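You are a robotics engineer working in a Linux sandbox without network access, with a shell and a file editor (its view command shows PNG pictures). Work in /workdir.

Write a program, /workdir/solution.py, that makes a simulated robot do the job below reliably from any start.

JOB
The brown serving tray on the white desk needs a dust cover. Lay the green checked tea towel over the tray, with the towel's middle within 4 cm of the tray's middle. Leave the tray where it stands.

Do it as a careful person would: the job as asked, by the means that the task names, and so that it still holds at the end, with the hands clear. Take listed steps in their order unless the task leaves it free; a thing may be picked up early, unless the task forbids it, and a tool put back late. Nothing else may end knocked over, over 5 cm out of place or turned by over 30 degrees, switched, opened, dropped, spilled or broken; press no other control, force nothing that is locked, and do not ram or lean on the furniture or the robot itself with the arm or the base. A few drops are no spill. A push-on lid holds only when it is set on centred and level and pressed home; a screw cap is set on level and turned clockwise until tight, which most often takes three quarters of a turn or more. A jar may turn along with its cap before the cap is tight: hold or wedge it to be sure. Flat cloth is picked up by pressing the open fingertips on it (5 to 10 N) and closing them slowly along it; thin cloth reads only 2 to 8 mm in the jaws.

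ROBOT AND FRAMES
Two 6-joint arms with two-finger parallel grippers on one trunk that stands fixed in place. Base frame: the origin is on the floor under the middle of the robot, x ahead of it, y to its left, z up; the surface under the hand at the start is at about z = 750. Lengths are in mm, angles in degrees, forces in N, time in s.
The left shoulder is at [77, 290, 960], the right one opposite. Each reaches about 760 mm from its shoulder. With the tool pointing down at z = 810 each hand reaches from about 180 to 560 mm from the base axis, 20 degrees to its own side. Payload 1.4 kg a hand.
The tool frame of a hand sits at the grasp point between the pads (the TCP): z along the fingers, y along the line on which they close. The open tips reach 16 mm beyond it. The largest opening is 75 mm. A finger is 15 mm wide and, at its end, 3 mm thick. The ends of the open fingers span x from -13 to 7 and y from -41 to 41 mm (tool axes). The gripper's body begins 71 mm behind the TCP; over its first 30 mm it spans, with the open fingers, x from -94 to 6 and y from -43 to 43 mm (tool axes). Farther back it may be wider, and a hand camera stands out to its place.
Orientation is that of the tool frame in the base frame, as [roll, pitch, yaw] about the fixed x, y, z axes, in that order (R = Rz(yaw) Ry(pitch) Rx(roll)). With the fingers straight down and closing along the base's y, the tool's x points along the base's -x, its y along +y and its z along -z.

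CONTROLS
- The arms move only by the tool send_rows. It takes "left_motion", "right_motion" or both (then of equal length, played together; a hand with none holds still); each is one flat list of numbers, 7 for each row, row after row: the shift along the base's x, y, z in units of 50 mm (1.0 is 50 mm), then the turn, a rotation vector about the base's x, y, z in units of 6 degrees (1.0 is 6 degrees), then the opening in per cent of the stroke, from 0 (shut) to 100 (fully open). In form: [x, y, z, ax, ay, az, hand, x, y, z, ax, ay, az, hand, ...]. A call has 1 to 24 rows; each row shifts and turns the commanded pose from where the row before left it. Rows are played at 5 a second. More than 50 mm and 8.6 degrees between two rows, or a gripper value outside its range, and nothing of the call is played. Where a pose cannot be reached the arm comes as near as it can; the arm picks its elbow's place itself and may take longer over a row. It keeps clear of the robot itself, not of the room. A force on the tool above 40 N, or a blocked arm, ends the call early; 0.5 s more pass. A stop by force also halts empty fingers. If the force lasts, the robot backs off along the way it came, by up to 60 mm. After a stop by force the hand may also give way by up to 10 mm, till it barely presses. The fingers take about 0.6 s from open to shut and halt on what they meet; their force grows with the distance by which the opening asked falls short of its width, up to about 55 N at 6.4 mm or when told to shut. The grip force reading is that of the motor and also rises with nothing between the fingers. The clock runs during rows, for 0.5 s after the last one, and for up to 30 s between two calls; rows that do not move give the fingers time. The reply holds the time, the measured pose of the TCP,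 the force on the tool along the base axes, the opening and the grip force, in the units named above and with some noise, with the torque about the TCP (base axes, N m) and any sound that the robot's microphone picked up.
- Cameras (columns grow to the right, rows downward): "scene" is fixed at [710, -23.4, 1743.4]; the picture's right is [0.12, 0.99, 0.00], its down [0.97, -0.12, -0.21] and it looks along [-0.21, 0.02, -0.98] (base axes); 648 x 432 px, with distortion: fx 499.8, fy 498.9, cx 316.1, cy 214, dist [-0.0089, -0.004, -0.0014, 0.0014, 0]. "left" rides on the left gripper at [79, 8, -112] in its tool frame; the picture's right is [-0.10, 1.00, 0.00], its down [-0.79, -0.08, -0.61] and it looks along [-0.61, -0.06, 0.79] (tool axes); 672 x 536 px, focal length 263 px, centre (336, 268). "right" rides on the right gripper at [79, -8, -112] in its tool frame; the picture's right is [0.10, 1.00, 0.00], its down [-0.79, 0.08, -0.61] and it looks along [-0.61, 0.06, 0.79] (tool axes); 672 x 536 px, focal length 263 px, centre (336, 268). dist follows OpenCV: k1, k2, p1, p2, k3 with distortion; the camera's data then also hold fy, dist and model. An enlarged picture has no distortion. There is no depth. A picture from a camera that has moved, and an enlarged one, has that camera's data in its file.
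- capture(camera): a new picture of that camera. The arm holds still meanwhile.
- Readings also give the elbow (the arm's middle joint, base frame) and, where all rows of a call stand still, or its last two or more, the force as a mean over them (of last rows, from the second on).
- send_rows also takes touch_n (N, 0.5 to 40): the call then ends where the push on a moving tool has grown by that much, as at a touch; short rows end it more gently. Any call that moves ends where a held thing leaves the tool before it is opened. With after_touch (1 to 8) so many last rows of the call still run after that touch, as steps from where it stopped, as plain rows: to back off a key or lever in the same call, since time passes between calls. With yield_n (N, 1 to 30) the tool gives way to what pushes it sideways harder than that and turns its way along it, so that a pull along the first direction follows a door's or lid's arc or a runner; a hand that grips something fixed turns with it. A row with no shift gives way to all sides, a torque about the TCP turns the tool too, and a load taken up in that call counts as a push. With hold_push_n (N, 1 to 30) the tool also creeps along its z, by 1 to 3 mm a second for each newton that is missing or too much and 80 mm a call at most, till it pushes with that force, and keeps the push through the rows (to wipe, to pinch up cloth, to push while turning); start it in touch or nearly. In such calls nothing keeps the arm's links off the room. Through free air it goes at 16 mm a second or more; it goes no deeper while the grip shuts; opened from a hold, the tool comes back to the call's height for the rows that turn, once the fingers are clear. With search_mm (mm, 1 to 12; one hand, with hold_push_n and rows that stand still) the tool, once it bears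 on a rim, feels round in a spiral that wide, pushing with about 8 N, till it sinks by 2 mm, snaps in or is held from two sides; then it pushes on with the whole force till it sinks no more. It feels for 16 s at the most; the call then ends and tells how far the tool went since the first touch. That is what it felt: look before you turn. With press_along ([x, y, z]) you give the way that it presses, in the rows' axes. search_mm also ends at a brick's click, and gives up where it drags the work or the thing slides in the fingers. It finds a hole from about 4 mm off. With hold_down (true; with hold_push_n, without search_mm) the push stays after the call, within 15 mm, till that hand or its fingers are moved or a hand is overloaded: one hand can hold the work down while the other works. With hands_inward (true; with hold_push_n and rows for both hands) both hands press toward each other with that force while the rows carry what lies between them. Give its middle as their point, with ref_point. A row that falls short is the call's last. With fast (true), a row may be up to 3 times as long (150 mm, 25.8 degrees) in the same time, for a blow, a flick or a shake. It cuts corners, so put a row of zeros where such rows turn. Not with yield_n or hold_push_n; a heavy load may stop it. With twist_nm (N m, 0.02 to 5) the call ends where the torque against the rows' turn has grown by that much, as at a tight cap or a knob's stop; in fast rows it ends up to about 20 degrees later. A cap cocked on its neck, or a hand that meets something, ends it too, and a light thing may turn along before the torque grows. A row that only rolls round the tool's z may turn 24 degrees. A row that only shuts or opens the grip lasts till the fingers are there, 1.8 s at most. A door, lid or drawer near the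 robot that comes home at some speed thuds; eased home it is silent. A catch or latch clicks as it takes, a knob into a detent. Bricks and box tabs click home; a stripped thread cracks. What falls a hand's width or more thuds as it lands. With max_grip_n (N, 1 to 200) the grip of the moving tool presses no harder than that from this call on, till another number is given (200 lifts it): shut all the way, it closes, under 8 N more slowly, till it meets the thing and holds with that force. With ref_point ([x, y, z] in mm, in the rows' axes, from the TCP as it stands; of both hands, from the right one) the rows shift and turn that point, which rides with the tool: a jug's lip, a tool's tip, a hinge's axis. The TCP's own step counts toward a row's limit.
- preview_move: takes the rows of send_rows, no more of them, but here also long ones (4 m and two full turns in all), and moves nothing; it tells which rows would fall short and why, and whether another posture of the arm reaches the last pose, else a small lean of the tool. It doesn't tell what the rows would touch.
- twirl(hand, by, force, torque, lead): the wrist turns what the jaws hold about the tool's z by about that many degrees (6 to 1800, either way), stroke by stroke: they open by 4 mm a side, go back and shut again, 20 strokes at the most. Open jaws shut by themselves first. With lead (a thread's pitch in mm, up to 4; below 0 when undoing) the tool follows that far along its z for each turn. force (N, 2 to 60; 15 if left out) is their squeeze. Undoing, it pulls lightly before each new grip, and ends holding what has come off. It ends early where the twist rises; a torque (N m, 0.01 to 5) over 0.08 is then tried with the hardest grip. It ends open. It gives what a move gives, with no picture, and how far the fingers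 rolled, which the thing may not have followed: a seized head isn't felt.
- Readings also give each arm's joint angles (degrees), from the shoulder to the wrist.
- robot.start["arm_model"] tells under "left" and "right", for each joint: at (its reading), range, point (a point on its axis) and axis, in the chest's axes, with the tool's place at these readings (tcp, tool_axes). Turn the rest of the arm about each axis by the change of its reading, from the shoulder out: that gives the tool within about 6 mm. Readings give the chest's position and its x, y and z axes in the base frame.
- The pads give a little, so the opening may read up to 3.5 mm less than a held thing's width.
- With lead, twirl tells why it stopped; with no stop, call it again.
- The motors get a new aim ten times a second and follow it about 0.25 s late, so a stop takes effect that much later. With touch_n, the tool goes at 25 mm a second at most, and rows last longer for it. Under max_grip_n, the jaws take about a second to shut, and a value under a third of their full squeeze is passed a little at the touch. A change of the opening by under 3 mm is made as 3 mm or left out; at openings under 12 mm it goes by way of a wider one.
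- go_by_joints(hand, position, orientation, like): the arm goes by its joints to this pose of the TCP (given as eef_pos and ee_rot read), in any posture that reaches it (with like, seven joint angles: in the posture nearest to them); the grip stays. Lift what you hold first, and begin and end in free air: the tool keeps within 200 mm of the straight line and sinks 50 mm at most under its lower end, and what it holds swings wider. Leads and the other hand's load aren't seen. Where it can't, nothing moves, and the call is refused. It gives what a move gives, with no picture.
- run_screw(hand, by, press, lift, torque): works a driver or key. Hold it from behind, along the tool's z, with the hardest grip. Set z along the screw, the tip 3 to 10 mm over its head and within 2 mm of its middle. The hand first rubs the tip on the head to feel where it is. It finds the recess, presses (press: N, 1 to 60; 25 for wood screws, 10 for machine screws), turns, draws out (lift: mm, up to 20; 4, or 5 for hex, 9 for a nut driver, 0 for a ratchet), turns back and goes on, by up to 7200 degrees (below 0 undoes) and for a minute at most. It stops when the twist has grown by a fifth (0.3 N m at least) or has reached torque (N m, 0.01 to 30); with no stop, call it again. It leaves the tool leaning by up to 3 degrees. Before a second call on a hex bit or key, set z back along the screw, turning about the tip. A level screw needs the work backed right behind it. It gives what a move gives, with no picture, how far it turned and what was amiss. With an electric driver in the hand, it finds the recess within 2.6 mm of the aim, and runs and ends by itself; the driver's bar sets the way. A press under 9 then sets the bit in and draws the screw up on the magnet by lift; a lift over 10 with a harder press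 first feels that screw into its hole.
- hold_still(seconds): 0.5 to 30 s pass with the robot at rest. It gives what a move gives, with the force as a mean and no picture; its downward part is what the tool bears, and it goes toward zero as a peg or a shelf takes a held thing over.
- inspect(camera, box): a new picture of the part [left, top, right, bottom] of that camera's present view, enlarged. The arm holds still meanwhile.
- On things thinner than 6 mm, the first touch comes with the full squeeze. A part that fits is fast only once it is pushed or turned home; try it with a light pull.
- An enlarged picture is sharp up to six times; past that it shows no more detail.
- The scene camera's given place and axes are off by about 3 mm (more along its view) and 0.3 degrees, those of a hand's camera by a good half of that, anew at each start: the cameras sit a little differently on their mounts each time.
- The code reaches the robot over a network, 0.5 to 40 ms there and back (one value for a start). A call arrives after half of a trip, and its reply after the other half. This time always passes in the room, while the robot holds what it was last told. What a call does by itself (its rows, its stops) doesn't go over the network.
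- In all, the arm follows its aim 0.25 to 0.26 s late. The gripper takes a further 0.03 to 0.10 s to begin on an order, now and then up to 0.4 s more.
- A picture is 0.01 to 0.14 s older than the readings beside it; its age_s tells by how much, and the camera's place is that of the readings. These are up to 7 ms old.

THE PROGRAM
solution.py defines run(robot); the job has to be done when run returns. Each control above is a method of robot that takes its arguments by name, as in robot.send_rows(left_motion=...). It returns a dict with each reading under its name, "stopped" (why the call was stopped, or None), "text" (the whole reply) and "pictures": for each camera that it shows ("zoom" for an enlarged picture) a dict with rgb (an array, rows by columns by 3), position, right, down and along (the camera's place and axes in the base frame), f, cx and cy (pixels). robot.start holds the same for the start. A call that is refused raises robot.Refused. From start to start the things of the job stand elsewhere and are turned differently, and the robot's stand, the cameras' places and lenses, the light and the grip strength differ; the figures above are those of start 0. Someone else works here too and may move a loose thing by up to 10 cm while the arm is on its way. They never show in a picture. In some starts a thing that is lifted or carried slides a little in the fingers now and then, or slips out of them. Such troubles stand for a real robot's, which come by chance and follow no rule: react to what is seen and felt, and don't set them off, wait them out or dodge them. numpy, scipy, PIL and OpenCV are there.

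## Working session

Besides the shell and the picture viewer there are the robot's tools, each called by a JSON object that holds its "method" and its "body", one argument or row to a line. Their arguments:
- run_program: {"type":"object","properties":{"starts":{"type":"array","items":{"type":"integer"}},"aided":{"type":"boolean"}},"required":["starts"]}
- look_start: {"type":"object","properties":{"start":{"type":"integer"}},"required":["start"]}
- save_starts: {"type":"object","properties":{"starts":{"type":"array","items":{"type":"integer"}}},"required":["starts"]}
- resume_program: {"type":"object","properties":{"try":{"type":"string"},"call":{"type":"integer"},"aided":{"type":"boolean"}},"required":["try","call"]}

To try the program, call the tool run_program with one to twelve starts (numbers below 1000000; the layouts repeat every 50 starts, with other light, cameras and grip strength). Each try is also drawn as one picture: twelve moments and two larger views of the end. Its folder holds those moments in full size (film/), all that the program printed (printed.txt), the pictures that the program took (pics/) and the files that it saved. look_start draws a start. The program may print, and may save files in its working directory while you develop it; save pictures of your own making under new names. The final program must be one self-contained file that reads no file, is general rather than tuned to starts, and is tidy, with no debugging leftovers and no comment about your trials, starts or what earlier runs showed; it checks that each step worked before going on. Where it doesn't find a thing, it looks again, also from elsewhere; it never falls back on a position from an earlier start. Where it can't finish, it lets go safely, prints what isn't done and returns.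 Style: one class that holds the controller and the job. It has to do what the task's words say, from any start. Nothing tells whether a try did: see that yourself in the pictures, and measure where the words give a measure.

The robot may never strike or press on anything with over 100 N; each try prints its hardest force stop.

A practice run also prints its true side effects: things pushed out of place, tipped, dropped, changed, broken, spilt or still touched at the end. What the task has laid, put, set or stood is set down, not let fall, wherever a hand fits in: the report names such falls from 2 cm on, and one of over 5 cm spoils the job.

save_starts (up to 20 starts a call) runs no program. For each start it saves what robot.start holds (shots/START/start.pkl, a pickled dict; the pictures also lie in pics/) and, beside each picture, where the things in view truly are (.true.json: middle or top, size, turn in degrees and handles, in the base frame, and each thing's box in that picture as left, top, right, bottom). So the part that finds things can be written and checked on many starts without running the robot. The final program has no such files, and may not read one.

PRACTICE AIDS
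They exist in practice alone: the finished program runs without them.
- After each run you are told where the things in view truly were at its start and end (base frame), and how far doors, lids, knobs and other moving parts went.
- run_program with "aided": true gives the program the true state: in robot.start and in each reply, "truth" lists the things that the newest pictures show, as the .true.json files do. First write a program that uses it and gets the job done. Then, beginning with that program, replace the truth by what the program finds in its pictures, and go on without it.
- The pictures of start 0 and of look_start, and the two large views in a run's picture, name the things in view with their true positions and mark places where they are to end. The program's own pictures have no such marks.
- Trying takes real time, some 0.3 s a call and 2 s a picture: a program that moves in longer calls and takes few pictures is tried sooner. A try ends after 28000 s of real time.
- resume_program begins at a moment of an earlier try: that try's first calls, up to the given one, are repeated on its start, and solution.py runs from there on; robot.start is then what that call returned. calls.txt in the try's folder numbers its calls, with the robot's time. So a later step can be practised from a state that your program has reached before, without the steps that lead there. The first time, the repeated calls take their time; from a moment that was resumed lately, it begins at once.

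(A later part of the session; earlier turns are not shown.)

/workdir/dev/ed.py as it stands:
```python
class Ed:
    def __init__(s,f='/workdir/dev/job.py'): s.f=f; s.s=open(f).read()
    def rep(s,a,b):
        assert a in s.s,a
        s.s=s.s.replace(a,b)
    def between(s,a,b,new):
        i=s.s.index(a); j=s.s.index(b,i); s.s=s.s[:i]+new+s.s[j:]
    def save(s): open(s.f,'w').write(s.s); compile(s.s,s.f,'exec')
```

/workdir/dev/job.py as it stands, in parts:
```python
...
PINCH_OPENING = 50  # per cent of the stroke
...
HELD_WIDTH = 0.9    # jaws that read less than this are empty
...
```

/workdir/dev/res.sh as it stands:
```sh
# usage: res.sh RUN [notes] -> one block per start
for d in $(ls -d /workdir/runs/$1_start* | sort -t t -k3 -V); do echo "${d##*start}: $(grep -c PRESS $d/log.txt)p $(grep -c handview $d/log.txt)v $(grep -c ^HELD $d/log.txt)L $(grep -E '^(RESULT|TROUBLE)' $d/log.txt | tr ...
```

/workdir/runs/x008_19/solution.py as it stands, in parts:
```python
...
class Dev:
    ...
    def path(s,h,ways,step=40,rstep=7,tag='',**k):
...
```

View /workdir/pics/m.png

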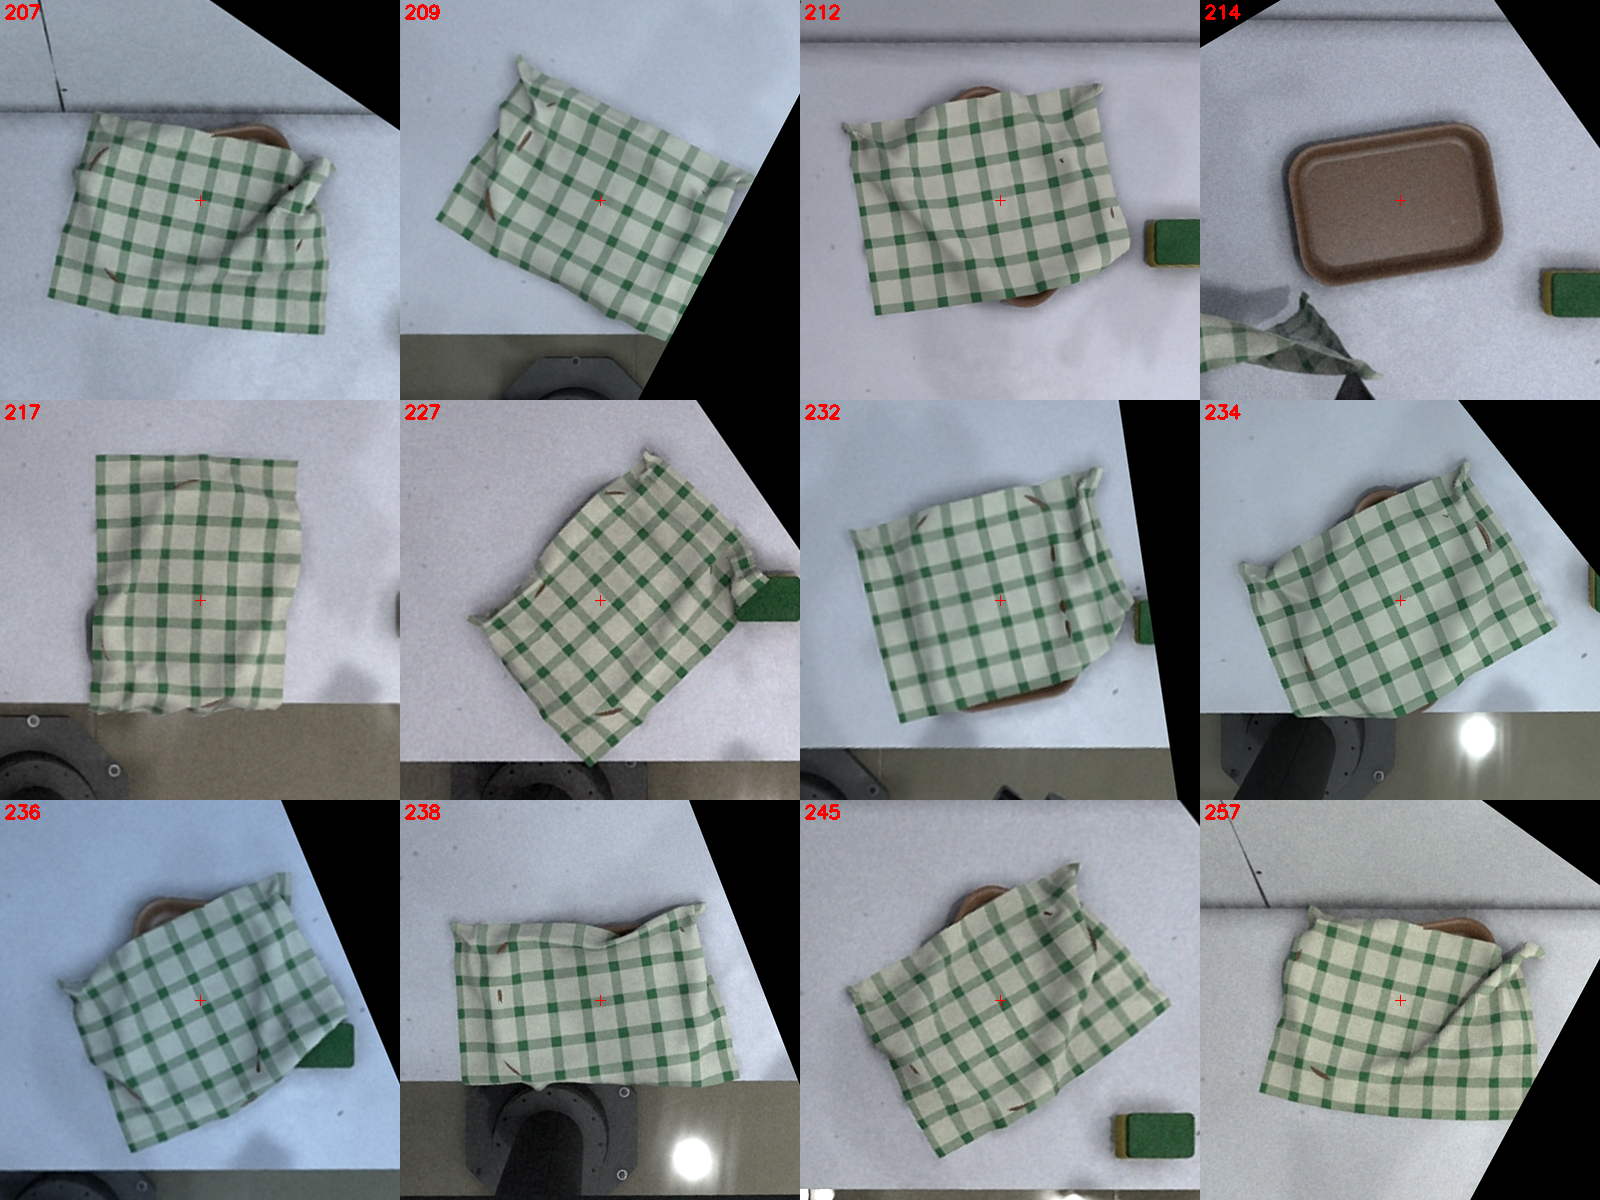

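View /workdir/runs/029_start214/film.png

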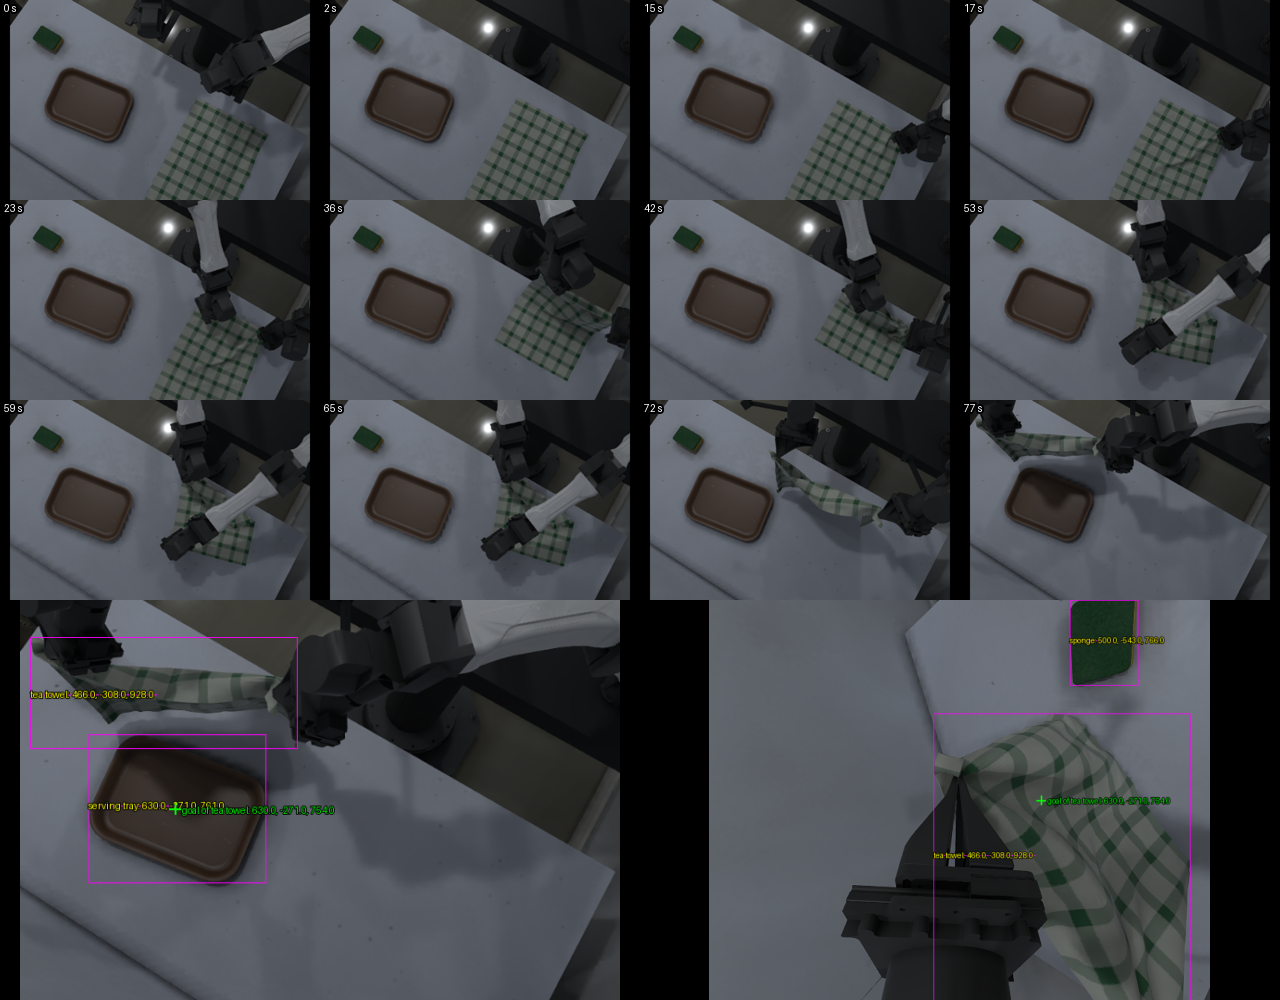

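```bash
cd /workdir && echo shut widths; cat runs/02[2-9]_start*/log.txt | grep -E "^SHUT" | grep -oE " w=[0-9.-]+" | sort -t= -k2 -n | uniq -c | tr '\n' ' '; echo; echo later widths; cat runs/02[2-9]_start*/log.txt | grep -E "^ (hang|carry|put_down|tow|draw_near|make_room|rise)" | grep -oE " w=-?[0-2]\.[0-9]+ " | sort -t= -k2 -n | uniq -c | tr '\n' ' '; echo; grep -E "^(PRESS|SHUT)| rise" runs/029_start214/log.txt runs/029_start227/log.txt runs/029_start245/log.txt runs/029_start236/log.txt| cut -d: -f2 | cut -c1-110; grep -A3 -B8 -E "^3[0-9] " runs/029_start214/calls.txt | cut -c1-200 | head -30
```

```text
shut widths
     18  w=0.0       3  w=0.4       1  w=0.6       1  w=0.8       1  w=1.2       5  w=1.4       2  w=1.5      11  w=1.6       3  w=1.7       8  w=1.8      19  w=1.9      22  w=2.0      29  w=2.1      66  w=2.2      23  w=2.3       9  w=2.4       9  w=2.5       3  w=2.7       1  w=2.8       1  w=2.9       1  w=3.0       1  w=3.1       2  w=5.9       1  w=6.2       1  w=6.3       1  w=6.7       1  w=6.9       1  w=7.0       1  w=7.3 
later widths
     19  w=0.0        1  w=0.2        1  w=0.3        2  w=0.4        1  w=0.9        1  w=1.0       11  w=1.2       32  w=1.4       21  w=1.5       69  w=1.6       29  w=1.7       53  w=1.8      115  w=1.9      151  w=2.0      150  w=2.1      309  w=2.2      127  w=2.3       52  w=2.4       27  w=2.5        7  w=2.6        2  w=2.7        9  w=2.8        1  w=2.9  
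PRESS t=14.6 l [409. 336. 766.]  F=[ 0.  2. 10.] w=14.7 gf=0.0 tilt=23 J7=-36
SHUT t=15.7 l [409. 336. 766.]  F=[-2.  0. 10.] w=2.1 gf=58.0 tilt=23 J7=-36
 rise t=17.1 l [388. 333. 800.] err=[-21.  -2. -21.] F=[ 1.  0. -3.] w=2.1 gf=57.7 tilt=19 J7=-36
PRESS t=28.3 r [411. 112. 769.]  F=[ 2.  1. 10.] w=13.8 gf=0.2 tilt=26 J7=1
SHUT t=29.4 r [412. 113. 769.]  F=[2. 2. 9.] w=1.6 gf=58.2 tilt=26 J7=1
 rise t=30.7 r [398.  99. 780.] err=[-14. -14. -44.] F=[ 1.  4. -2.] w=1.6 gf=57.7 tilt=22 J7=1
 rise t=54.0 l [568.  92. 801.] err=[ -9.   4. -22.] F=[-1.  0. -2.] w=37.1 gf=0.0 tilt=19 J7=-4
PRESS t=59.5 l [584.  80. 767.]  F=[2. 0. 7.] w=13.4 gf=0.0 tilt=27 J7=-4
SHUT t=66.8 l [587.  78. 767.]  F=[-3.  1.  6.] w=2.1 gf=58.1 tilt=28 J7=-4
 rise t=68.1 l [557.  90. 773.] err=[-29.  12. -49.] F=[-3.  2. -2.] w=2.1 gf=57.7 tilt=21 J7=-4
 rise t=11.3 l [386. 359. 808.] err=[-11.  -3. -14.] F=[ 0. -0. -3.] w=38.0 gf=0.1 tilt=19 J7=-36
PRESS t=18.7 l [412. 385. 766.]  F=[-0.  1. 10.] w=14.7 gf=0.0 tilt=24 J7=-36
SHUT t=20.0 l [413. 385. 766.]  F=[-2. -1.  9.] w=2.1 gf=53.4 tilt=24 J7=-36
 rise t=21.3 l [387. 379. 797.] err=[-25.  -6. -25.] F=[ 1. -0. -3.] w=2.1 gf=53.3 tilt=20 J7=-36
 rise t=29.0 r [396. 118. 799.] err=[ -8.  -9. -25.] F=[-0. -0. -2.] w=38.0 gf=0.1 tilt=18 J7=3
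PRESS t=35.9 r [419. 150. 766.]  F=[-1. -0.  7.] w=13.1 gf=0.0 tilt=29 J7=3
SHUT t=37.0 r [419. 150. 766.]  F=[1. 2. 7.] w=0.0 gf=41.1 tilt=29 J7=3
 rise t=38.4 r [397. 124. 770.] err=[-22. -26. -50.] F=[ 1. -0.  1.] w=0.0 gf=40.6 tilt=21 J7=3
 rise t=54.5 r [403. 124. 802.] err=[ -5.  -7. -22.] F=[ 2.  4. -2.] w=37.0 gf=0.0 tilt=19 J7=3
PRESS t=61.9 r [428. 150. 766.]  F=[5. 5. 9.] w=14.0 gf=0.3 tilt=30 J7=4
SHUT t=69.4 r [430. 151. 765.]  F=[-2. -2.  9.] w=2.3 gf=52.8 tilt=31 J7=4
 rise t=70.8 r [408. 134. 773.] err=[-23. -17. -48.] F=[ 8. 10. -3.] w=2.3 gf=52.8 tilt=24 J7=4
 rise t=94.3 l [538.  99. 800.] err=[-11.   5. -24.] F=[ 0.  0. -2.] w=37.0 gf=0.1 tilt=18 J7=0
PRESS t=99.9 l [560. 108. 768.]  F=[ 3. -1.  9.] w=14.7 gf=0.1 tilt=24 J7=1
SHUT t=100.8 l [562. 108. 768.]  F=[ 3. -0.  9.] w=0.0 gf=40.4 tilt=24 J7=1
 rise t=102.2 l [537. 117. 780.] err=[-24.   9. -43.] F=[-1.  0. -3.] w=0.0 gf=40.9 tilt=18 J7=1
 rise t=121.2 l [534.  84. 799.] err=[-11.   6. -26.] F=[ 2.  1. -2.] w=38.0 gf=0.1 tilt=18 J7=-2
PRESS t=128.2 l [562.  89. 769.]  F=[ 3. -1.  9.] w=13.6 gf=1.1 tilt=26 J7=-1
SHUT t=140.1 l [565.  89. 768.]  F=[ 0. -0.  8.] w=2.5 gf=10.7 tilt=27 J7=-1
 rise t=141.4 l [536. 103. 776.] err=[-29.  14. -47.] F=[ 3. -2. -2.] w=2.5 gf=10.1 tilt=19 J7=-1
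PRESS t=13.4 l [408. 330. 766.]  F=[-3. -0. 10.] w=13.0 gf=0.6 tilt=22 J7=-36
SHUT t=21.8 l [414. 332. 766.]  F=[-2.  0.  8.] w=2.2 gf=50.3 tilt=23 J7=-36
 rise t=23.1 l [393. 330. 801.] err=[-21.  -2. -20.] F=[-1.  0. -4.] w=2.2 gf=49.6 tilt=19 J7=-36
PRESS t=37.5 r [421. 110. 766.]  F=[ 1.  1. 10.] w=14.0 gf=0.0 tilt=27 J7=0
SHUT t=38.4 r [421. 110. 766.]  F=[-0. -1.  9.] w=0.0 gf=38.6 tilt=27 J7=0
 rise t=39.9 r [399.  85. 769.] err=[-22. -25. -51.] F=[ 2.  1. -2.] w=0.0 gf=38.3 tilt=20 J7=0
 rise t=55.7 r [383. 100. 802.] err=[ -6.  -9. -22.] F=[-0. -1. -3.] w=38.0 gf=0.0 tilt=19 J7=7
PRESS t=63.3 r [404. 110. 767.]  F=[-1. -2.  9.] w=13.0 gf=0.8 tilt=26 J7=7
SHUT t=75.3 r [405. 111. 767.]  F=[-1. -1.  8.] w=2.9 gf=13.2 tilt=27 J7=7
 rise t=76.7 r [390.  95. 781.] err=[-15. -16. -41.] F=[ 0.  2. -2.] w=2.9 gf=12.3 tilt=22 J7=7
 rise t=100.4 l [526.  58. 800.] err=[ -9.   5. -24.] F=[ 0.  1. -1.] w=37.2 gf=0.1 tilt=18 J7=5
PRESS t=107.6 l [534.  42. 767.]  F=[ 2. -1. 10.] w=15.0 gf=0.1 tilt=25 J7=5
SHUT t=108.8 l [535.  41. 767.]  F=[ 0. -0.  9.] w=0.4 gf=49.8 tilt=26 J7=5
 rise t=110.2 l [510.  56. 775.] err=[-25.  15. -47.] F=[ 2. -1. -3.] w=0.2 gf=49.7 tilt=19 J7=5
PRESS t=137.5 l [547.  52. 766.]  F=[ 0. -1. 10.] w=13.8 gf=0.0 tilt=26 J7=-6
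SHUT t=138.7 l [548.  52. 767.]  F=[-1.  1. 10.] w=1.4 gf=50.0 tilt=26 J7=-6
 rise t=140.0 l [521.  66. 770.] err=[-28.  14. -52.] F=[ 3. -2. -2.] w=1.4 gf=49.9 tilt=19 J7=-6
PRESS t=13.1 l [405. 386. 769.]  F=[-2.  0. 10.] w=13.3 gf=0.5 tilt=23 J7=-36
SHUT t=14.2 l [406. 386. 769.]  F=[-3.  0. 11.] w=2.0 gf=54.9 tilt=23 J7=-36
 rise t=15.6 l [383. 380. 800.] err=[-23.  -6. -24.] F=[-4.  0. -2.] w=2.0 gf=54.8 tilt=19 J7=-36
 rise t=23.6 r [397. 133. 800.] err=[ -7.  -9. -32.] F=[ 2.  4. -3.] w=38.1 gf=0.1 tilt=18 J7=4
PRESS t=31.1 r [411. 164. 779.]  F=[0. 2. 9.] w=15.0 gf=0.2 tilt=31 J7=4
SHUT t=32.2 r [412. 165. 779.]  F=[-1. -2.  8.] w=1.7 gf=53.3 tilt=32 J7=4
 rise t=33.5 r [397. 146. 785.] err=[-15. -19. -49.] F=[-1.  0. -2.] w=1.7 gf=53.8 tilt=26 J7=4
 rise t=57.6 l [537. 105. 798.] err=[-11.   5. -30.] F=[-7.  3. -2.] w=38.1 gf=0.1 tilt=18 J7=7
PRESS t=63.6 l [554.  87. 772.]  F=[ 7. -1.  8.] w=16.0 gf=0.2 tilt=24 J7=8
SHUT t=64.7 l [555.  86. 772.]  F=[1. 0. 8.] w=0.0 gf=42.1 tilt=24 J7=8
 rise t=66.2 l [533.  96. 782.] err=[-22.   9. -44.] F=[-3.  1. -3.] w=0.0 gf=41.7 tilt=18 J7=8
 rise t=80.1 l [531.  87. 799.] err=[-10.   6. -28.] F=[-1.  1. -2.] w=38.1 gf=0.0 tilt=19 J7=-2
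PRESS t=87.5 l [559.  73. 772.]  F=[-1.  1.  9.] w=15.0 gf=0.1 tilt=25 J7=-2
SHUT t=88.8 l [561.  72. 772.]  F=[ 2. -1. 10.] w=2.0 gf=54.8 tilt=26 J7=-2
 rise t=90.2 l [535.  85. 777.] err=[-26.  13. -50.] F=[ 1. -0. -2.] w=2.0 gf=55.0 tilt=19 J7=-2
22 42.3 s send_rows
23 43.6 s send_rows
24 44.9 s send_rows
25 46.9 s send_rows
26 46.9 s capture
27 50.1 s send_rows
28 51.5 s send_rows
29 52.6 s send_rows
30 52.6 s capture
31 54.0 s send_rows
32 55.0 s send_rows
33 56.3 s send_rows
34 56.3 s capture
35 59.5 s send_rows
36 65.0 s send_rows
37 65.7 s send_rows
38 66.8 s send_rows
39 68.1 s send_rows
40 72.3 s send_rows
41 72.3 s capture
42 76.7 s send_rows
```

```bash
cd /workdir && cat > dev/p3.py <<'E'
import sys; sys.path.insert(0,'dev')
from ed import Ed
e=Ed()
e.rep("PINCH_OPENING = 50","PINCH_OPENING = 40")
e.rep("list(np.linspace(PINCH_OPENING - 5, 20, 9))","list(range(PINCH_OPENING - 5, 19, -5))")
e.rep("self.holding.get(hand, 38)","self.holding.get(hand, 33)")
e.rep("HELD_WIDTH = 0.9    # jaws that read less than this are empty","HELD_WIDTH, EMPTY_WIDTH = 1.1, 0.35  # what the jaws read at least in a good pinch, and at most when empty")
e.rep('''_width"] > HELD_WIDTH for hand in self.holding''','''_width"] > EMPTY_WIDTH for hand in self.holding''')
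e.save()
E
python3 dev/p3.py; cat dev/job.py dev/dbg.py > solution.py; H=1 bash dev/res.sh 029 0 | cut -c1-125
```

```text
207: 3p 6v 2L seen [-30.  -2.] cov 0.96 spr 0.84 true [-33. -11.] |35| open 0.86 al/ac 7,-16 L1 n-10 run335 tow185;
HELD seen [-116.  185.] cov 0.31 spr 0.89 true [-118.  179.] |214| open 0.89 al/ac -17,6 L1 n-10 run335 tow185
HELD seen [-116.  170.] cov 0.33 spr 0.89 true [-118.  163.] |201| open 0.9 al/ac 0,-10 L1 n-10 run335 tow185
209: 3p 6v 2L seen [ 7. -2.] cov 1.00 spr 0.84 true [8. 0.] |8| open 0.87 al/ac 7,3 L1 n-25 run335 tow0;
HELD seen [-32.   8.] cov 0.99 spr 0.87 true [-27.   8.] |28| open 0.84 al/ac -28,-4 L1 n-25 run335 tow0
HELD seen [ 7. -2.] cov 1.00 spr 0.87 true [10.  0.] |10| open 0.84 al/ac 9,4 L1 n-25 run335 tow0
212: 3p 6v 1L seen [ 3. 23.] cov 0.97 spr 0.85 true [ 2. 14.] |14| open 0.85 al/ac 4,-7 L1 n10 run335 tow0;
HELD seen [ 1. 14.] cov 0.96 spr 0.88 true [ 0. 13.] |13| open 0.79 al/ac 2,-7 L1 n10 run335 tow0
214: 3p 4v 0L TROUBLE the towel slipped out of the fingers;
217: 2p 4v 2L seen [6. 6.] cov 1.00 spr 0.91 true [1. 7.] |7| open 0.87 al/ac -1,7 S-1 n0 run375 tow0;
HELD seen [33. -1.] cov 0.95 spr 0.91 true [26.  5.] |26| open 0.89 al/ac -26,0 S-1 n10 run385 tow0
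HELD seen [3. 4.] cov 0.98 spr 0.93 true [0. 7.] |7| open 0.9 al/ac -0,7 S-1 n0 run375 tow0
227: 5p 12v 1L seen [  1. -15.] cov 1.00 spr 0.83 true [ -2. -19.] |19| open 0.85 al/ac -14,-13 L1 n40 run241 tow0;
HELD seen [ -6. -14.] cov 0.99 spr 0.79 true [ -5. -20.] |21| open 0.78 al/ac -17,-12 L1 n40 run241 tow0
232: 3p 5v 1L seen [15.  3.] cov 0.97 spr 0.86 true [17. -8.] |19| open 0.85 al/ac 19,-22 L1 n15 run245 tow0;
HELD seen [-19.  17.] cov 0.93 spr 0.83 true [-14.   6.] |15| open 0.8 al/ac -7,-1 L1 n15 run245 tow0
234: 3p 5v 2L seen [-10.   3.] cov 0.98 spr 0.90 true [-5.  5.] |7| open 0.89 al/ac -2,7 L1 n25 run335 tow0;
HELD seen [-10. -13.] cov 0.94 spr 0.81 true [-13. -12.] |18| open 0.82 al/ac -17,-5 L1 n25 run315 tow0
HELD seen [-8.  5.] cov 0.95 spr 0.82 true [-6.  5.] |8| open 0.83 al/ac -3,7 L1 n25 run335 tow0
236: 4p 8v 2L seen [-4. -6.] cov 0.95 spr 0.80 true [ -9. -21.] |23| open 0.81 al/ac -17,-15 L1 n25 run241 tow0;
HELD seen [ 1. 22.] cov 0.93 spr 0.75 true [-7.  3.] |8| open 0.73 al/ac -5,6 L1 n30 run241 tow0
HELD seen [-3. -3.] cov 0.92 spr 0.76 true [-10. -21.] |23| open 0.75 al/ac -18,-15 L1 n25 run241 tow0
238: 3p 5v 2L seen [-18.   8.] cov 0.99 spr 0.86 true [-11.  10.] |15| open 0.79 al/ac -10,11 L1 n5 run330 tow0;
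HELD seen [-18. -15.] cov 0.98 spr 0.83 true [-25.  -5.] |25| open 0.71 al/ac -25,-1 L1 n10 run300 tow0
HELD seen [-13.   1.] cov 1.00 spr 0.85 true [-10.  10.] |14| open 0.75 al/ac -9,11 L1 n5 run330 tow0
245: 5p 9v 1L seen [-12.  -8.] cov 0.97 spr 0.87 true [ -5. -19.] |20| open 0.88 al/ac -14,-14 L1 n30 run315 tow0;
HELD seen [-11.  -6.] cov 0.97 spr 0.86 true [ -5. -17.] |18| open 0.85 al/ac -13,-12 L1 n30 run315 tow0
257: 3p 4v 2L seen [-26.  -8.] cov 0.97 spr 0.82 true [-28. -19.] |34| open 0.83 al/ac 11,-19 L1 n-10 run335 tow190;
HELD seen [-112.  171.] cov 0.34 spr 0.89 true [-112.  163.] |198| open 0.88 al/ac -4,1 L1 n-10 run335 tow180
HELD seen [-118.  174.] cov 0.31 spr 0.89 true [-119.  165.] |203| open 0.88 al/ac -1,-8 L1 n-10 run335 tow190
```

{"method": "run_program", "body": {
  "starts": [207,209,212,214,217,227,232,234,236,238,245,257],
  "aided": true
}}

```text
start 207: the program ran to its end; ended at 146 s after 79 calls; force stops 0; side effects: none; picture: runs/030_start207/film.png
truly, at the start (base frame, mm): tea towel middle [600.0, 171.0, 751.0], its own corners [[387.0, 307.0, 752.0], [400.0, 12.0, 751.0], [816.0, 35.0, 754.0], [798.0, 331.0, 752.0]], 99% lying open; tray top [766.0, -185.0, 754.0], turned -81.0 degrees; serving tray middle [766.0, -185.0, 761.0], turned -81.0 degrees
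truly, at the end (base frame, mm): tea towel middle [733.0, -194.0, 761.0], its own corners [[591.0, -329.0, 753.0], [830.0, -413.0, 751.0], [901.0, -21.0, 757.0], [617.0, 26.0, 754.0]], 85% lying open; tray top [766.0, -185.0, 754.0], turned -81.0 degrees; sponge middle [577.0, -550.0, 766.0]
The towel's middle is 25 mm from the tray's and 97% of the tray is covered.

start 209: the program ran to its end; ended at 123 s after 72 calls; force stops 0; side effects: none; picture: runs/030_start209/film.png
truly, at the start (base frame, mm): tea towel middle [600.0, 221.0, 751.0], its own corners [[387.0, 357.0, 752.0], [400.0, 62.0, 751.0], [816.0, 85.0, 754.0], [798.0, 381.0, 752.0]], 99% lying open; tray top [502.0, -156.0, 754.0], turned 56.0 degrees; serving tray middle [502.0, -156.0, 761.0], turned 56.0 degrees
truly, at the end (base frame, mm): tea towel middle [510.0, -156.0, 761.0], its own corners [[298.0, -281.0, 750.0], [544.0, -389.0, 753.0], [722.0, -36.0, 756.0], [475.0, 86.0, 753.0]], 87% lying open; tray top [502.0, -156.0, 754.0], turned 56.0 degrees; sponge middle [414.0, -500.0, 766.0]
The towel's middle is 8 mm from the tray's and 100% of the tray is covered.

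start 212: the program ran to its end; ended at 93 s after 60 calls; force stops 0; side effects: none; picture: runs/030_start212/film.png
truly, at the start (base frame, mm): tea towel middle [600.0, 271.0, 751.0], its own corners [[387.0, 407.0, 752.0], [400.0, 112.0, 751.0], [816.0, 135.0, 754.0], [798.0, 431.0, 752.0]], 99% lying open; tray top [673.0, -188.0, 754.0], turned -135.0 degrees; serving tray middle [673.0, -188.0, 761.0], turned -135.0 degrees
truly, at the end (base frame, mm): tea towel middle [673.0, -177.0, 759.0], its own corners [[582.0, -398.0, 760.0], [859.0, -328.0, 755.0], [773.0, 43.0, 767.0], [492.0, -14.0, 751.0]], 90% lying open; tray top [673.0, -188.0, 754.0], turned -135.0 degrees; sponge middle [606.0, -450.0, 766.0]
The towel's middle is 12 mm from the tray's and 97% of the tray is covered.

start 214: the program ran to its end; ended at 98 s after 58 calls; force stops 0; side effects: none; picture: runs/030_start214/film.png
truly, at the start (base frame, mm): tea towel middle [600.0, 221.0, 751.0], its own corners [[387.0, 357.0, 752.0], [400.0, 62.0, 751.0], [816.0, 85.0, 754.0], [798.0, 381.0, 752.0]], 99% lying open; tray top [630.0, -271.0, 754.0], turned 99.0 degrees; serving tray middle [630.0, -271.0, 761.0], turned 99.0 degrees
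truly, at the end (base frame, mm): tea towel middle [632.0, -271.0, 761.0], its own corners [[620.0, -494.0, 751.0], [830.0, -410.0, 751.0], [687.0, -32.0, 756.0], [425.0, -135.0, 751.0]], 86% lying open; tray top [630.0, -271.0, 754.0], turned 99.0 degrees; sponge middle [500.0, -543.0, 766.0]
The towel's middle is 10 mm from the tray's and 100% of the tray is covered.

start 217: the program ran to its end; ended at 112 s after 69 calls; force stops 0; side effects: none; picture: runs/030_start217/film.png
truly, at the start (base frame, mm): tea towel middle [600.0, 221.0, 751.0], its own corners [[387.0, 357.0, 752.0], [400.0, 62.0, 751.0], [816.0, 85.0, 754.0], [798.0, 381.0, 752.0]], 99% lying open; tray top [473.0, -154.0, 754.0], turned -26.0 degrees; serving tray middle [473.0, -154.0, 761.0], turned -26.0 degrees
truly, at the end (base frame, mm): tea towel middle [477.0, -166.0, 759.0], its own corners [[300.0, -34.0, 714.0], [305.0, -308.0, 715.0], [644.0, -306.0, 751.0], [671.0, -14.0, 752.0]], 86% lying open; tray top [473.0, -154.0, 754.0], turned -26.0 degrees; sponge middle [441.0, -500.0, 766.0]; serving tray middle [473.0, -154.0, 761.0], turned -26.0 degrees
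The towel's middle is 10 mm from the tray's and 98% of the tray is covered.

start 227: the program ran to its end; ended at 180 s after 115 calls; force stops 0; side effects: none; picture: runs/030_start227/film.png
truly, at the start (base frame, mm): tea towel middle [600.0, 271.0, 751.0], its own corners [[387.0, 407.0, 752.0], [400.0, 112.0, 751.0], [816.0, 135.0, 754.0], [798.0, 431.0, 752.0]], 99% lying open; tray top [550.0, -217.0, 754.0], turned -34.0 degrees; serving tray middle [550.0, -217.0, 761.0], turned -34.0 degrees; sponge middle [557.0, -450.0, 766.0]
truly, at the end (base frame, mm): tea towel middle [549.0, -239.0, 761.0], its own corners [[585.0, -446.0, 793.0], [785.0, -275.0, 761.0], [527.0, -11.0, 760.0], [304.0, -197.0, 752.0]], 85% lying open; tray top [550.0, -217.0, 754.0], turned -34.0 degrees; sponge middle [557.0, -450.0, 766.0]
The towel's middle is 14 mm from the tray's and 100% of the tray is covered.

start 232: the program ran to its end; ended at 104 s after 62 calls; force stops 0; side effects: none; picture: runs/030_start232/film.png
truly, at the start (base frame, mm): tea towel middle [600.0, 171.0, 751.0], its own corners [[387.0, 307.0, 752.0], [400.0, 12.0, 751.0], [816.0, 35.0, 754.0], [798.0, 331.0, 752.0]], 99% lying open; tray top [527.0, -449.0, 754.0], turned -169.0 degrees; serving tray middle [527.0, -449.0, 761.0], turned -169.0 degrees
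truly, at the end (base frame, mm): tea towel middle [524.0, -442.0, 759.0], its own corners [[542.0, -615.0, 752.0], [717.0, -579.0, 757.0], [610.0, -227.0, 764.0], [368.0, -281.0, 751.0]], 81% lying open; tray top [527.0, -449.0, 754.0], turned -169.0 degrees; serving tray middle [527.0, -449.0, 761.0], turned -169.0 degrees
The towel's middle is 16 mm from the tray's and 90% of the tray is covered.

start 234: the program ran to its end; ended at 137 s after 79 calls; force stops 0; side effects: none; picture: runs/030_start234/film.png
truly, at the start (base frame, mm): tea towel middle [600.0, 271.0, 751.0], its own corners [[387.0, 407.0, 752.0], [400.0, 112.0, 751.0], [816.0, 135.0, 754.0], [798.0, 431.0, 752.0]], 99% lying open; tray top [482.0, -251.0, 754.0], turned 160.0 degrees; serving tray middle [482.0, -251.0, 761.0], turned 160.0 degrees
truly, at the end (base frame, mm): tea towel middle [493.0, -240.0, 762.0], its own corners [[309.0, -198.0, 768.0], [409.0, -426.0, 755.0], [666.0, -300.0, 751.0], [579.0, -27.0, 752.0]], 73% lying open; tray top [482.0, -251.0, 754.0], turned 160.0 degrees; sponge middle [500.0, -584.0, 766.0]; serving tray middle [482.0, -251.0, 761.0], turned 160.0 degrees
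The towel's middle is 17 mm from the tray's and 94% of the tray is covered.

start 236: the program ran to its end; ended at 145 s after 84 calls; force stops 0; side effects: none; picture: runs/030_start236/film.png
truly, at the start (base frame, mm): tea towel middle [600.0, 271.0, 751.0], its own corners [[387.0, 407.0, 752.0], [400.0, 112.0, 751.0], [816.0, 135.0, 754.0], [798.0, 431.0, 752.0]], 99% lying open; tray top [561.0, -315.0, 754.0], turned 175.0 degrees; serving tray middle [561.0, -315.0, 761.0], turned 175.0 degrees; sponge middle [500.0, -494.0, 766.0]
truly, at the end (base frame, mm): tea towel middle [554.0, -324.0, 762.0], its own corners [[558.0, -516.0, 751.0], [753.0, -460.0, 755.0], [613.0, -111.0, 776.0], [347.0, -193.0, 751.0]], 84% lying open; tray top [561.0, -315.0, 754.0], turned 175.0 degrees; sponge middle [500.0, -494.0, 766.0]; serving tray middle [561.0, -315.0, 761.0], turned 175.0 degrees
The towel's middle is 3 mm from the tray's and 93% of the tray is covered.

start 238: the program ran to its end; ended at 115 s after 65 calls; force stops 0; side effects: none; picture: runs/030_start238/film.png
truly, at the start (base frame, mm): tea towel middle [600.0, 221.0, 751.0], its own corners [[387.0, 357.0, 752.0], [400.0, 62.0, 751.0], [816.0, 85.0, 754.0], [798.0, 381.0, 752.0]], 99% lying open; tray top [434.0, -116.0, 754.0], turned -82.0 degrees; serving tray middle [434.0, -116.0, 761.0], turned -82.0 degrees; sponge middle [359.0, -500.0, 766.0]
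truly, at the end (base frame, mm): tea towel middle [427.0, -109.0, 759.0], its own corners [[358.0, -334.0, 763.0], [594.0, -271.0, 751.0], [510.0, 108.0, 763.0], [310.0, 33.0, 674.0]], 78% lying open; tray top [434.0, -116.0, 754.0], turned -82.0 degrees; sponge middle [359.0, -500.0, 766.0]
The towel's middle is 14 mm from the tray's and 100% of the tray is covered.

start 245: the program ran to its end; ended at 143 s after 92 calls; force stops 0; side effects: towel is still touched; picture: runs/030_start245/film.png
truly, at the start (base frame, mm): tea towel middle [600.0, 221.0, 751.0], its own corners [[387.0, 357.0, 752.0], [400.0, 62.0, 751.0], [816.0, 85.0, 754.0], [798.0, 381.0, 752.0]], 99% lying open; tray top [591.0, -275.0, 754.0], turned 158.0 degrees; serving tray middle [591.0, -275.0, 761.0], turned 158.0 degrees; sponge middle [392.0, -500.0, 766.0]
truly, at the end (base frame, mm): tea towel middle [391.0, -391.0, 920.0], its own corners [[507.0, -552.0, 772.0], [464.0, -546.0, 1059.0], [351.0, -242.0, 1042.0], [296.0, -205.0, 783.0]], 11% lying open; tray top [591.0, -275.0, 754.0], turned 158.0 degrees; sponge middle [392.0, -500.0, 766.0]; serving tray middle [591.0, -275.0, 761.0], turned 158.0 degrees

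start 257: the program ran to its end; ended at 120 s after 69 calls; force stops 0; side effects: none; picture: runs/030_start257/film.png
truly, at the start (base frame, mm): tea towel middle [600.0, 171.0, 751.0], its own corners [[387.0, 307.0, 752.0], [400.0, 12.0, 751.0], [816.0, 35.0, 754.0], [798.0, 332.0, 752.0]], 99% lying open; tray top [766.0, -185.0, 754.0], turned -81.0 degrees; serving tray middle [766.0, -185.0, 761.0], turned -81.0 degrees; sponge middle [577.0, -550.0, 766.0]
truly, at the end (base frame, mm): tea towel middle [728.0, -212.0, 760.0], its own corners [[576.0, -399.0, 753.0], [822.0, -422.0, 751.0], [898.0, -49.0, 756.0], [621.0, 15.0, 751.0]], 87% lying open; tray top [766.0, -185.0, 754.0], turned -81.0 degrees; sponge middle [577.0, -550.0, 766.0]
The towel's middle is 40 mm from the tray's and 96% of the tray is covered.
```

```bash
cd /workdir && H=1 bash dev/res.sh 030 2 | cut -c1-135; tail -14 runs/030_start245/log.txt | cut -c1-150; grep -hE "^SHUT" runs/030_start*/log.txt | grep -oE "w=[0-9.]+ gf=[0-9]+" | tr '\n' ' '; python3 dev/fin.py 030 4
```

```text
207: 3p 4v 3L seen [-25.   3.] cov 0.97 spr 0.83 true [-33.  -9.] |34| open 0.85 al/ac 7,-14 L1 n-10 run335 tow185;
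HELD seen [-111.  191.] cov 0.32 spr 0.90 true [-115.  183.] |216| open 0.89 al/ac -15,10 L1 n-10 run335 tow185
HELD seen [-118.  152.] cov 0.37 spr 0.89 true [-121.  146.] |190| open 0.88 al/ac -5,-17 L1 n-10 run335 tow185
HELD seen [-115.  181.] cov 0.32 spr 0.90 true [-119.  174.] |211| open 0.88 al/ac -2,1 L1 n-10 run335 tow185
209: 3p 6v 2L seen [ 8. -0.] cov 1.00 spr 0.85 true [8. 0.] |8| open 0.87 al/ac 7,3 L1 n-25 run335 tow0;
HELD seen [-29.   7.] cov 0.98 spr 0.86 true [-25.   7.] |26| open 0.83 al/ac -26,-4 L1 n-25 run335 tow0
HELD seen [ 6. -3.] cov 1.00 spr 0.87 true [10. -2.] |10| open 0.83 al/ac 10,2 L1 n-25 run335 tow0
  NOTE right: row 1 (row 1: the arm can't take that pose from this posture; short by 0.0 mm and 4.0 degrees) [-8.4, 18.9, 0.0, 126
212: 3p 6v 1L seen [-1. 12.] cov 0.97 spr 0.90 true [ 0. 11.] |11| open 0.9 al/ac 2,-9 L1 n10 run335 tow0;
HELD seen [ 2. 11.] cov 0.97 spr 0.90 true [0. 9.] |9| open 0.84 al/ac 2,-11 L1 n10 run335 tow0
214: 3p 5v 1L seen [ 3. 10.] cov 1.00 spr 0.82 true [2. 0.] |2| open 0.86 al/ac 2,-1 L1 n20 run258 tow0;
HELD seen [-2.  7.] cov 1.00 spr 0.82 true [1. 0.] |1| open 0.81 al/ac 1,-0 L1 n20 run258 tow0
217: 3p 7v 2L seen [ 4. -9.] cov 0.98 spr 0.89 true [  4. -12.] |13| open 0.86 al/ac -3,-12 S-1 n5 run380 tow0;
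HELD seen [21.  5.] cov 0.97 spr 0.90 true [22.  3.] |22| open 0.87 al/ac -22,1 S-1 n5 run365 tow0
HELD seen [  3. -12.] cov 0.96 spr 0.90 true [  5. -11.] |12| open 0.88 al/ac -4,-11 S-1 n5 run380 tow0
227: 6p 14v 1L seen [  3. -14.] cov 1.00 spr 0.82 true [ -1. -22.] |22| open 0.85 al/ac -15,-16 L1 n40 run241 tow0;
HELD seen [ -3. -12.] cov 0.99 spr 0.78 true [ -4. -22.] |22| open 0.78 al/ac -17,-14 L1 n40 run241 tow0
232: 3p 6v 1L seen [ 8. 14.] cov 0.90 spr 0.82 true [-3.  7.] |8| open 0.81 al/ac -1,-2 L1 n15 run255 tow0;
HELD seen [ 7. 15.] cov 0.87 spr 0.79 true [-5.  7.] |9| open 0.73 al/ac -3,-2 L1 n15 run255 tow0
  NOTE left: row 1 (row 1: the arm can't take that pose from this posture; short by 0.0 mm and 3.0 degrees) [-0.2, 26.2, 0.0, 124.
234: 3p 7v 3L seen [ 7. 16.] cov 0.94 spr 0.75 true [11. 11.] |16| open 0.73 al/ac -14,-13 S-1 n20 run315 tow0;
HELD seen [-39.  10.] cov 0.94 spr 0.80 true [-29.  15.] |33| open 0.72 al/ac 24,22 S-1 n15 run350 tow0
HELD seen [-25.  26.] cov 0.90 spr 0.76 true [-12.  32.] |34| open 0.69 al/ac 0,14 S-1 n20 run345 tow0
HELD seen [ 3. 10.] cov 0.93 spr 0.79 true [ 9. 11.] |14| open 0.72 al/ac -12,-13 S-1 n20 run315 tow0
236: 4p 8v 2L seen [3. 1.] cov 0.93 spr 0.83 true [-7. -9.] |11| open 0.84 al/ac -10,-5 L1 n25 run241 tow0;
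HELD seen [-4. 24.] cov 0.92 spr 0.79 true [-14.  10.] |17| open 0.77 al/ac -7,16 L1 n30 run241 tow0
HELD seen [-1. -1.] cov 0.92 spr 0.80 true [ -9. -10.] |13| open 0.77 al/ac -12,-5 L1 n25 run241 tow0
238: 3p 5v 2L seen [-10.   9.] cov 1.00 spr 0.85 true [-7.  7.] |10| open 0.78 al/ac -6,8 L1 n10 run315 tow0;
HELD seen [-15. -17.] cov 1.00 spr 0.84 true [-21.  -6.] |22| open 0.68 al/ac -22,-2 L1 n10 run300 tow0
HELD seen [-1. -4.] cov 1.00 spr 0.86 true [-6.  7.] |9| open 0.75 al/ac -5,8 L1 n10 run315 tow0
245: 6p 12v 0L TROUBLE the towel slipped out of the fingers;
257: 3p 4v 2L seen [-36. -17.] cov 0.96 spr 0.86 true [-38. -27.] |47| open 0.87 al/ac 5,-22 L1 n-10 run335 tow185;
HELD seen [-118.  187.] cov 0.31 spr 0.91 true [-120.  178.] |215| open 0.93 al/ac -9,4 L1 n-10 run335 tow190
HELD seen [-118.  159.] cov 0.35 spr 0.90 true [-119.  148.] |190| open 0.92 al/ac 2,-15 L1 n-10 run335 tow185
  handview left [595.   47.5] 518 guess [597.5  50. ] 518 miss [ 6.2 -4.8] z 753
PRESS t=130.4 l [565.  60. 767.]  F=[ 8. -4.  7.] w=13.9 gf=0.1 tilt=23 J7=3
SHUT t=131.6 l [566.  59. 767.]  F=[ 3. -1.  7.] w=1.6 gf=50.4 tilt=24 J7=3
 rise t=132.9 l [544.  70. 775.] err=[-22.  11. -47.] F=[ 0.  0. -3.] w=1.6 gf=50.0 tilt=18 J7=3
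 hang t=137.0 l [ 445.  172. 1065.] err=[ 5. -3. 11.] F=[ 5. -2.  4.] w=1.6 gf=49.8 tilt=40 J7=54
 hang t=137.0 r [ 435. -158. 1051.] err=[-5. -0. -3.] F=[-4. -2. -2.] w=1.4 gf=50.1 tilt=39 J7=-73
   towel [436, 10, 915] [[470, -174, 768], [424, -173, 1049], [476, 185, 1065], [435, 224, 799]] open 0.22
traystill [ 592.5 -272.5] -23.0 True
plan 0.947 1 418.0 n 30 [ 397. -378.] [ 674. -218.] run 320 tow 0 off [0. 0.] clutter (array([ 370., -540.]), array([ 420., -450.]))
 carry t=142.7 l [ 316. -232. 1061.] err=[2. 2. 7.] F=[-6. 12. -6.] w=1.6 gf=49.2 tilt=43 J7=77
 carry t=142.7 r [ 484. -518. 1058.] err=[4. 4. 4.] F=[-2.  2. -2.] w=0.4 gf=50.1 tilt=41 J7=-75
 carry t=143.4 l [ 316. -234. 1056.] err=[2. 0. 2.] F=[-3.  6. -2.] w=1.6 gf=49.7 tilt=43 J7=77
 carry t=143.4 r [ 481. -523. 1056.] err=[ 1. -0.  2.] F=[-6.  2. -4.] w=0.2 gf=49.7 tilt=40 J7=-75
TROUBLE the towel slipped out of the fingers
w=2.0 gf=59 w=1.7 gf=60 w=1.7 gf=59 w=2.3 gf=58 w=1.5 gf=57 w=1.9 gf=58 w=1.9 gf=54 w=1.6 gf=54 w=1.8 gf=54 w=2.0 gf=58 w=1.6 gf=58 w=2.0 gf=58 w=1.6 gf=53 w=1.1 gf=51 w=1.5 gf=53 w=2.1 gf=52 w=1.2 gf=0 w=0.0 gf=41 w=1.6 gf=53 w=0.0 gf=36 w=1.6 gf=52 w=1.7 gf=52 w=1.7 gf=51 w=2.0 gf=52 w=0.0 gf=40 w=1.9 gf=53 w=1.6 gf=54 w=1.7 gf=55 w=1.4 gf=54 w=0.0 gf=42 w=1.7 gf=55 w=1.8 gf=58 w=1.6 gf=58 w=2.1 gf=59 w=2.0 gf=49 w=0.0 gf=39 w=1.7 gf=49 w=0.0 gf=38 w=0.0 gf=30 w=1.6 gf=50 w=1.9 gf=60 w=1.6 gf=60 w=1.6 gf=59 
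```

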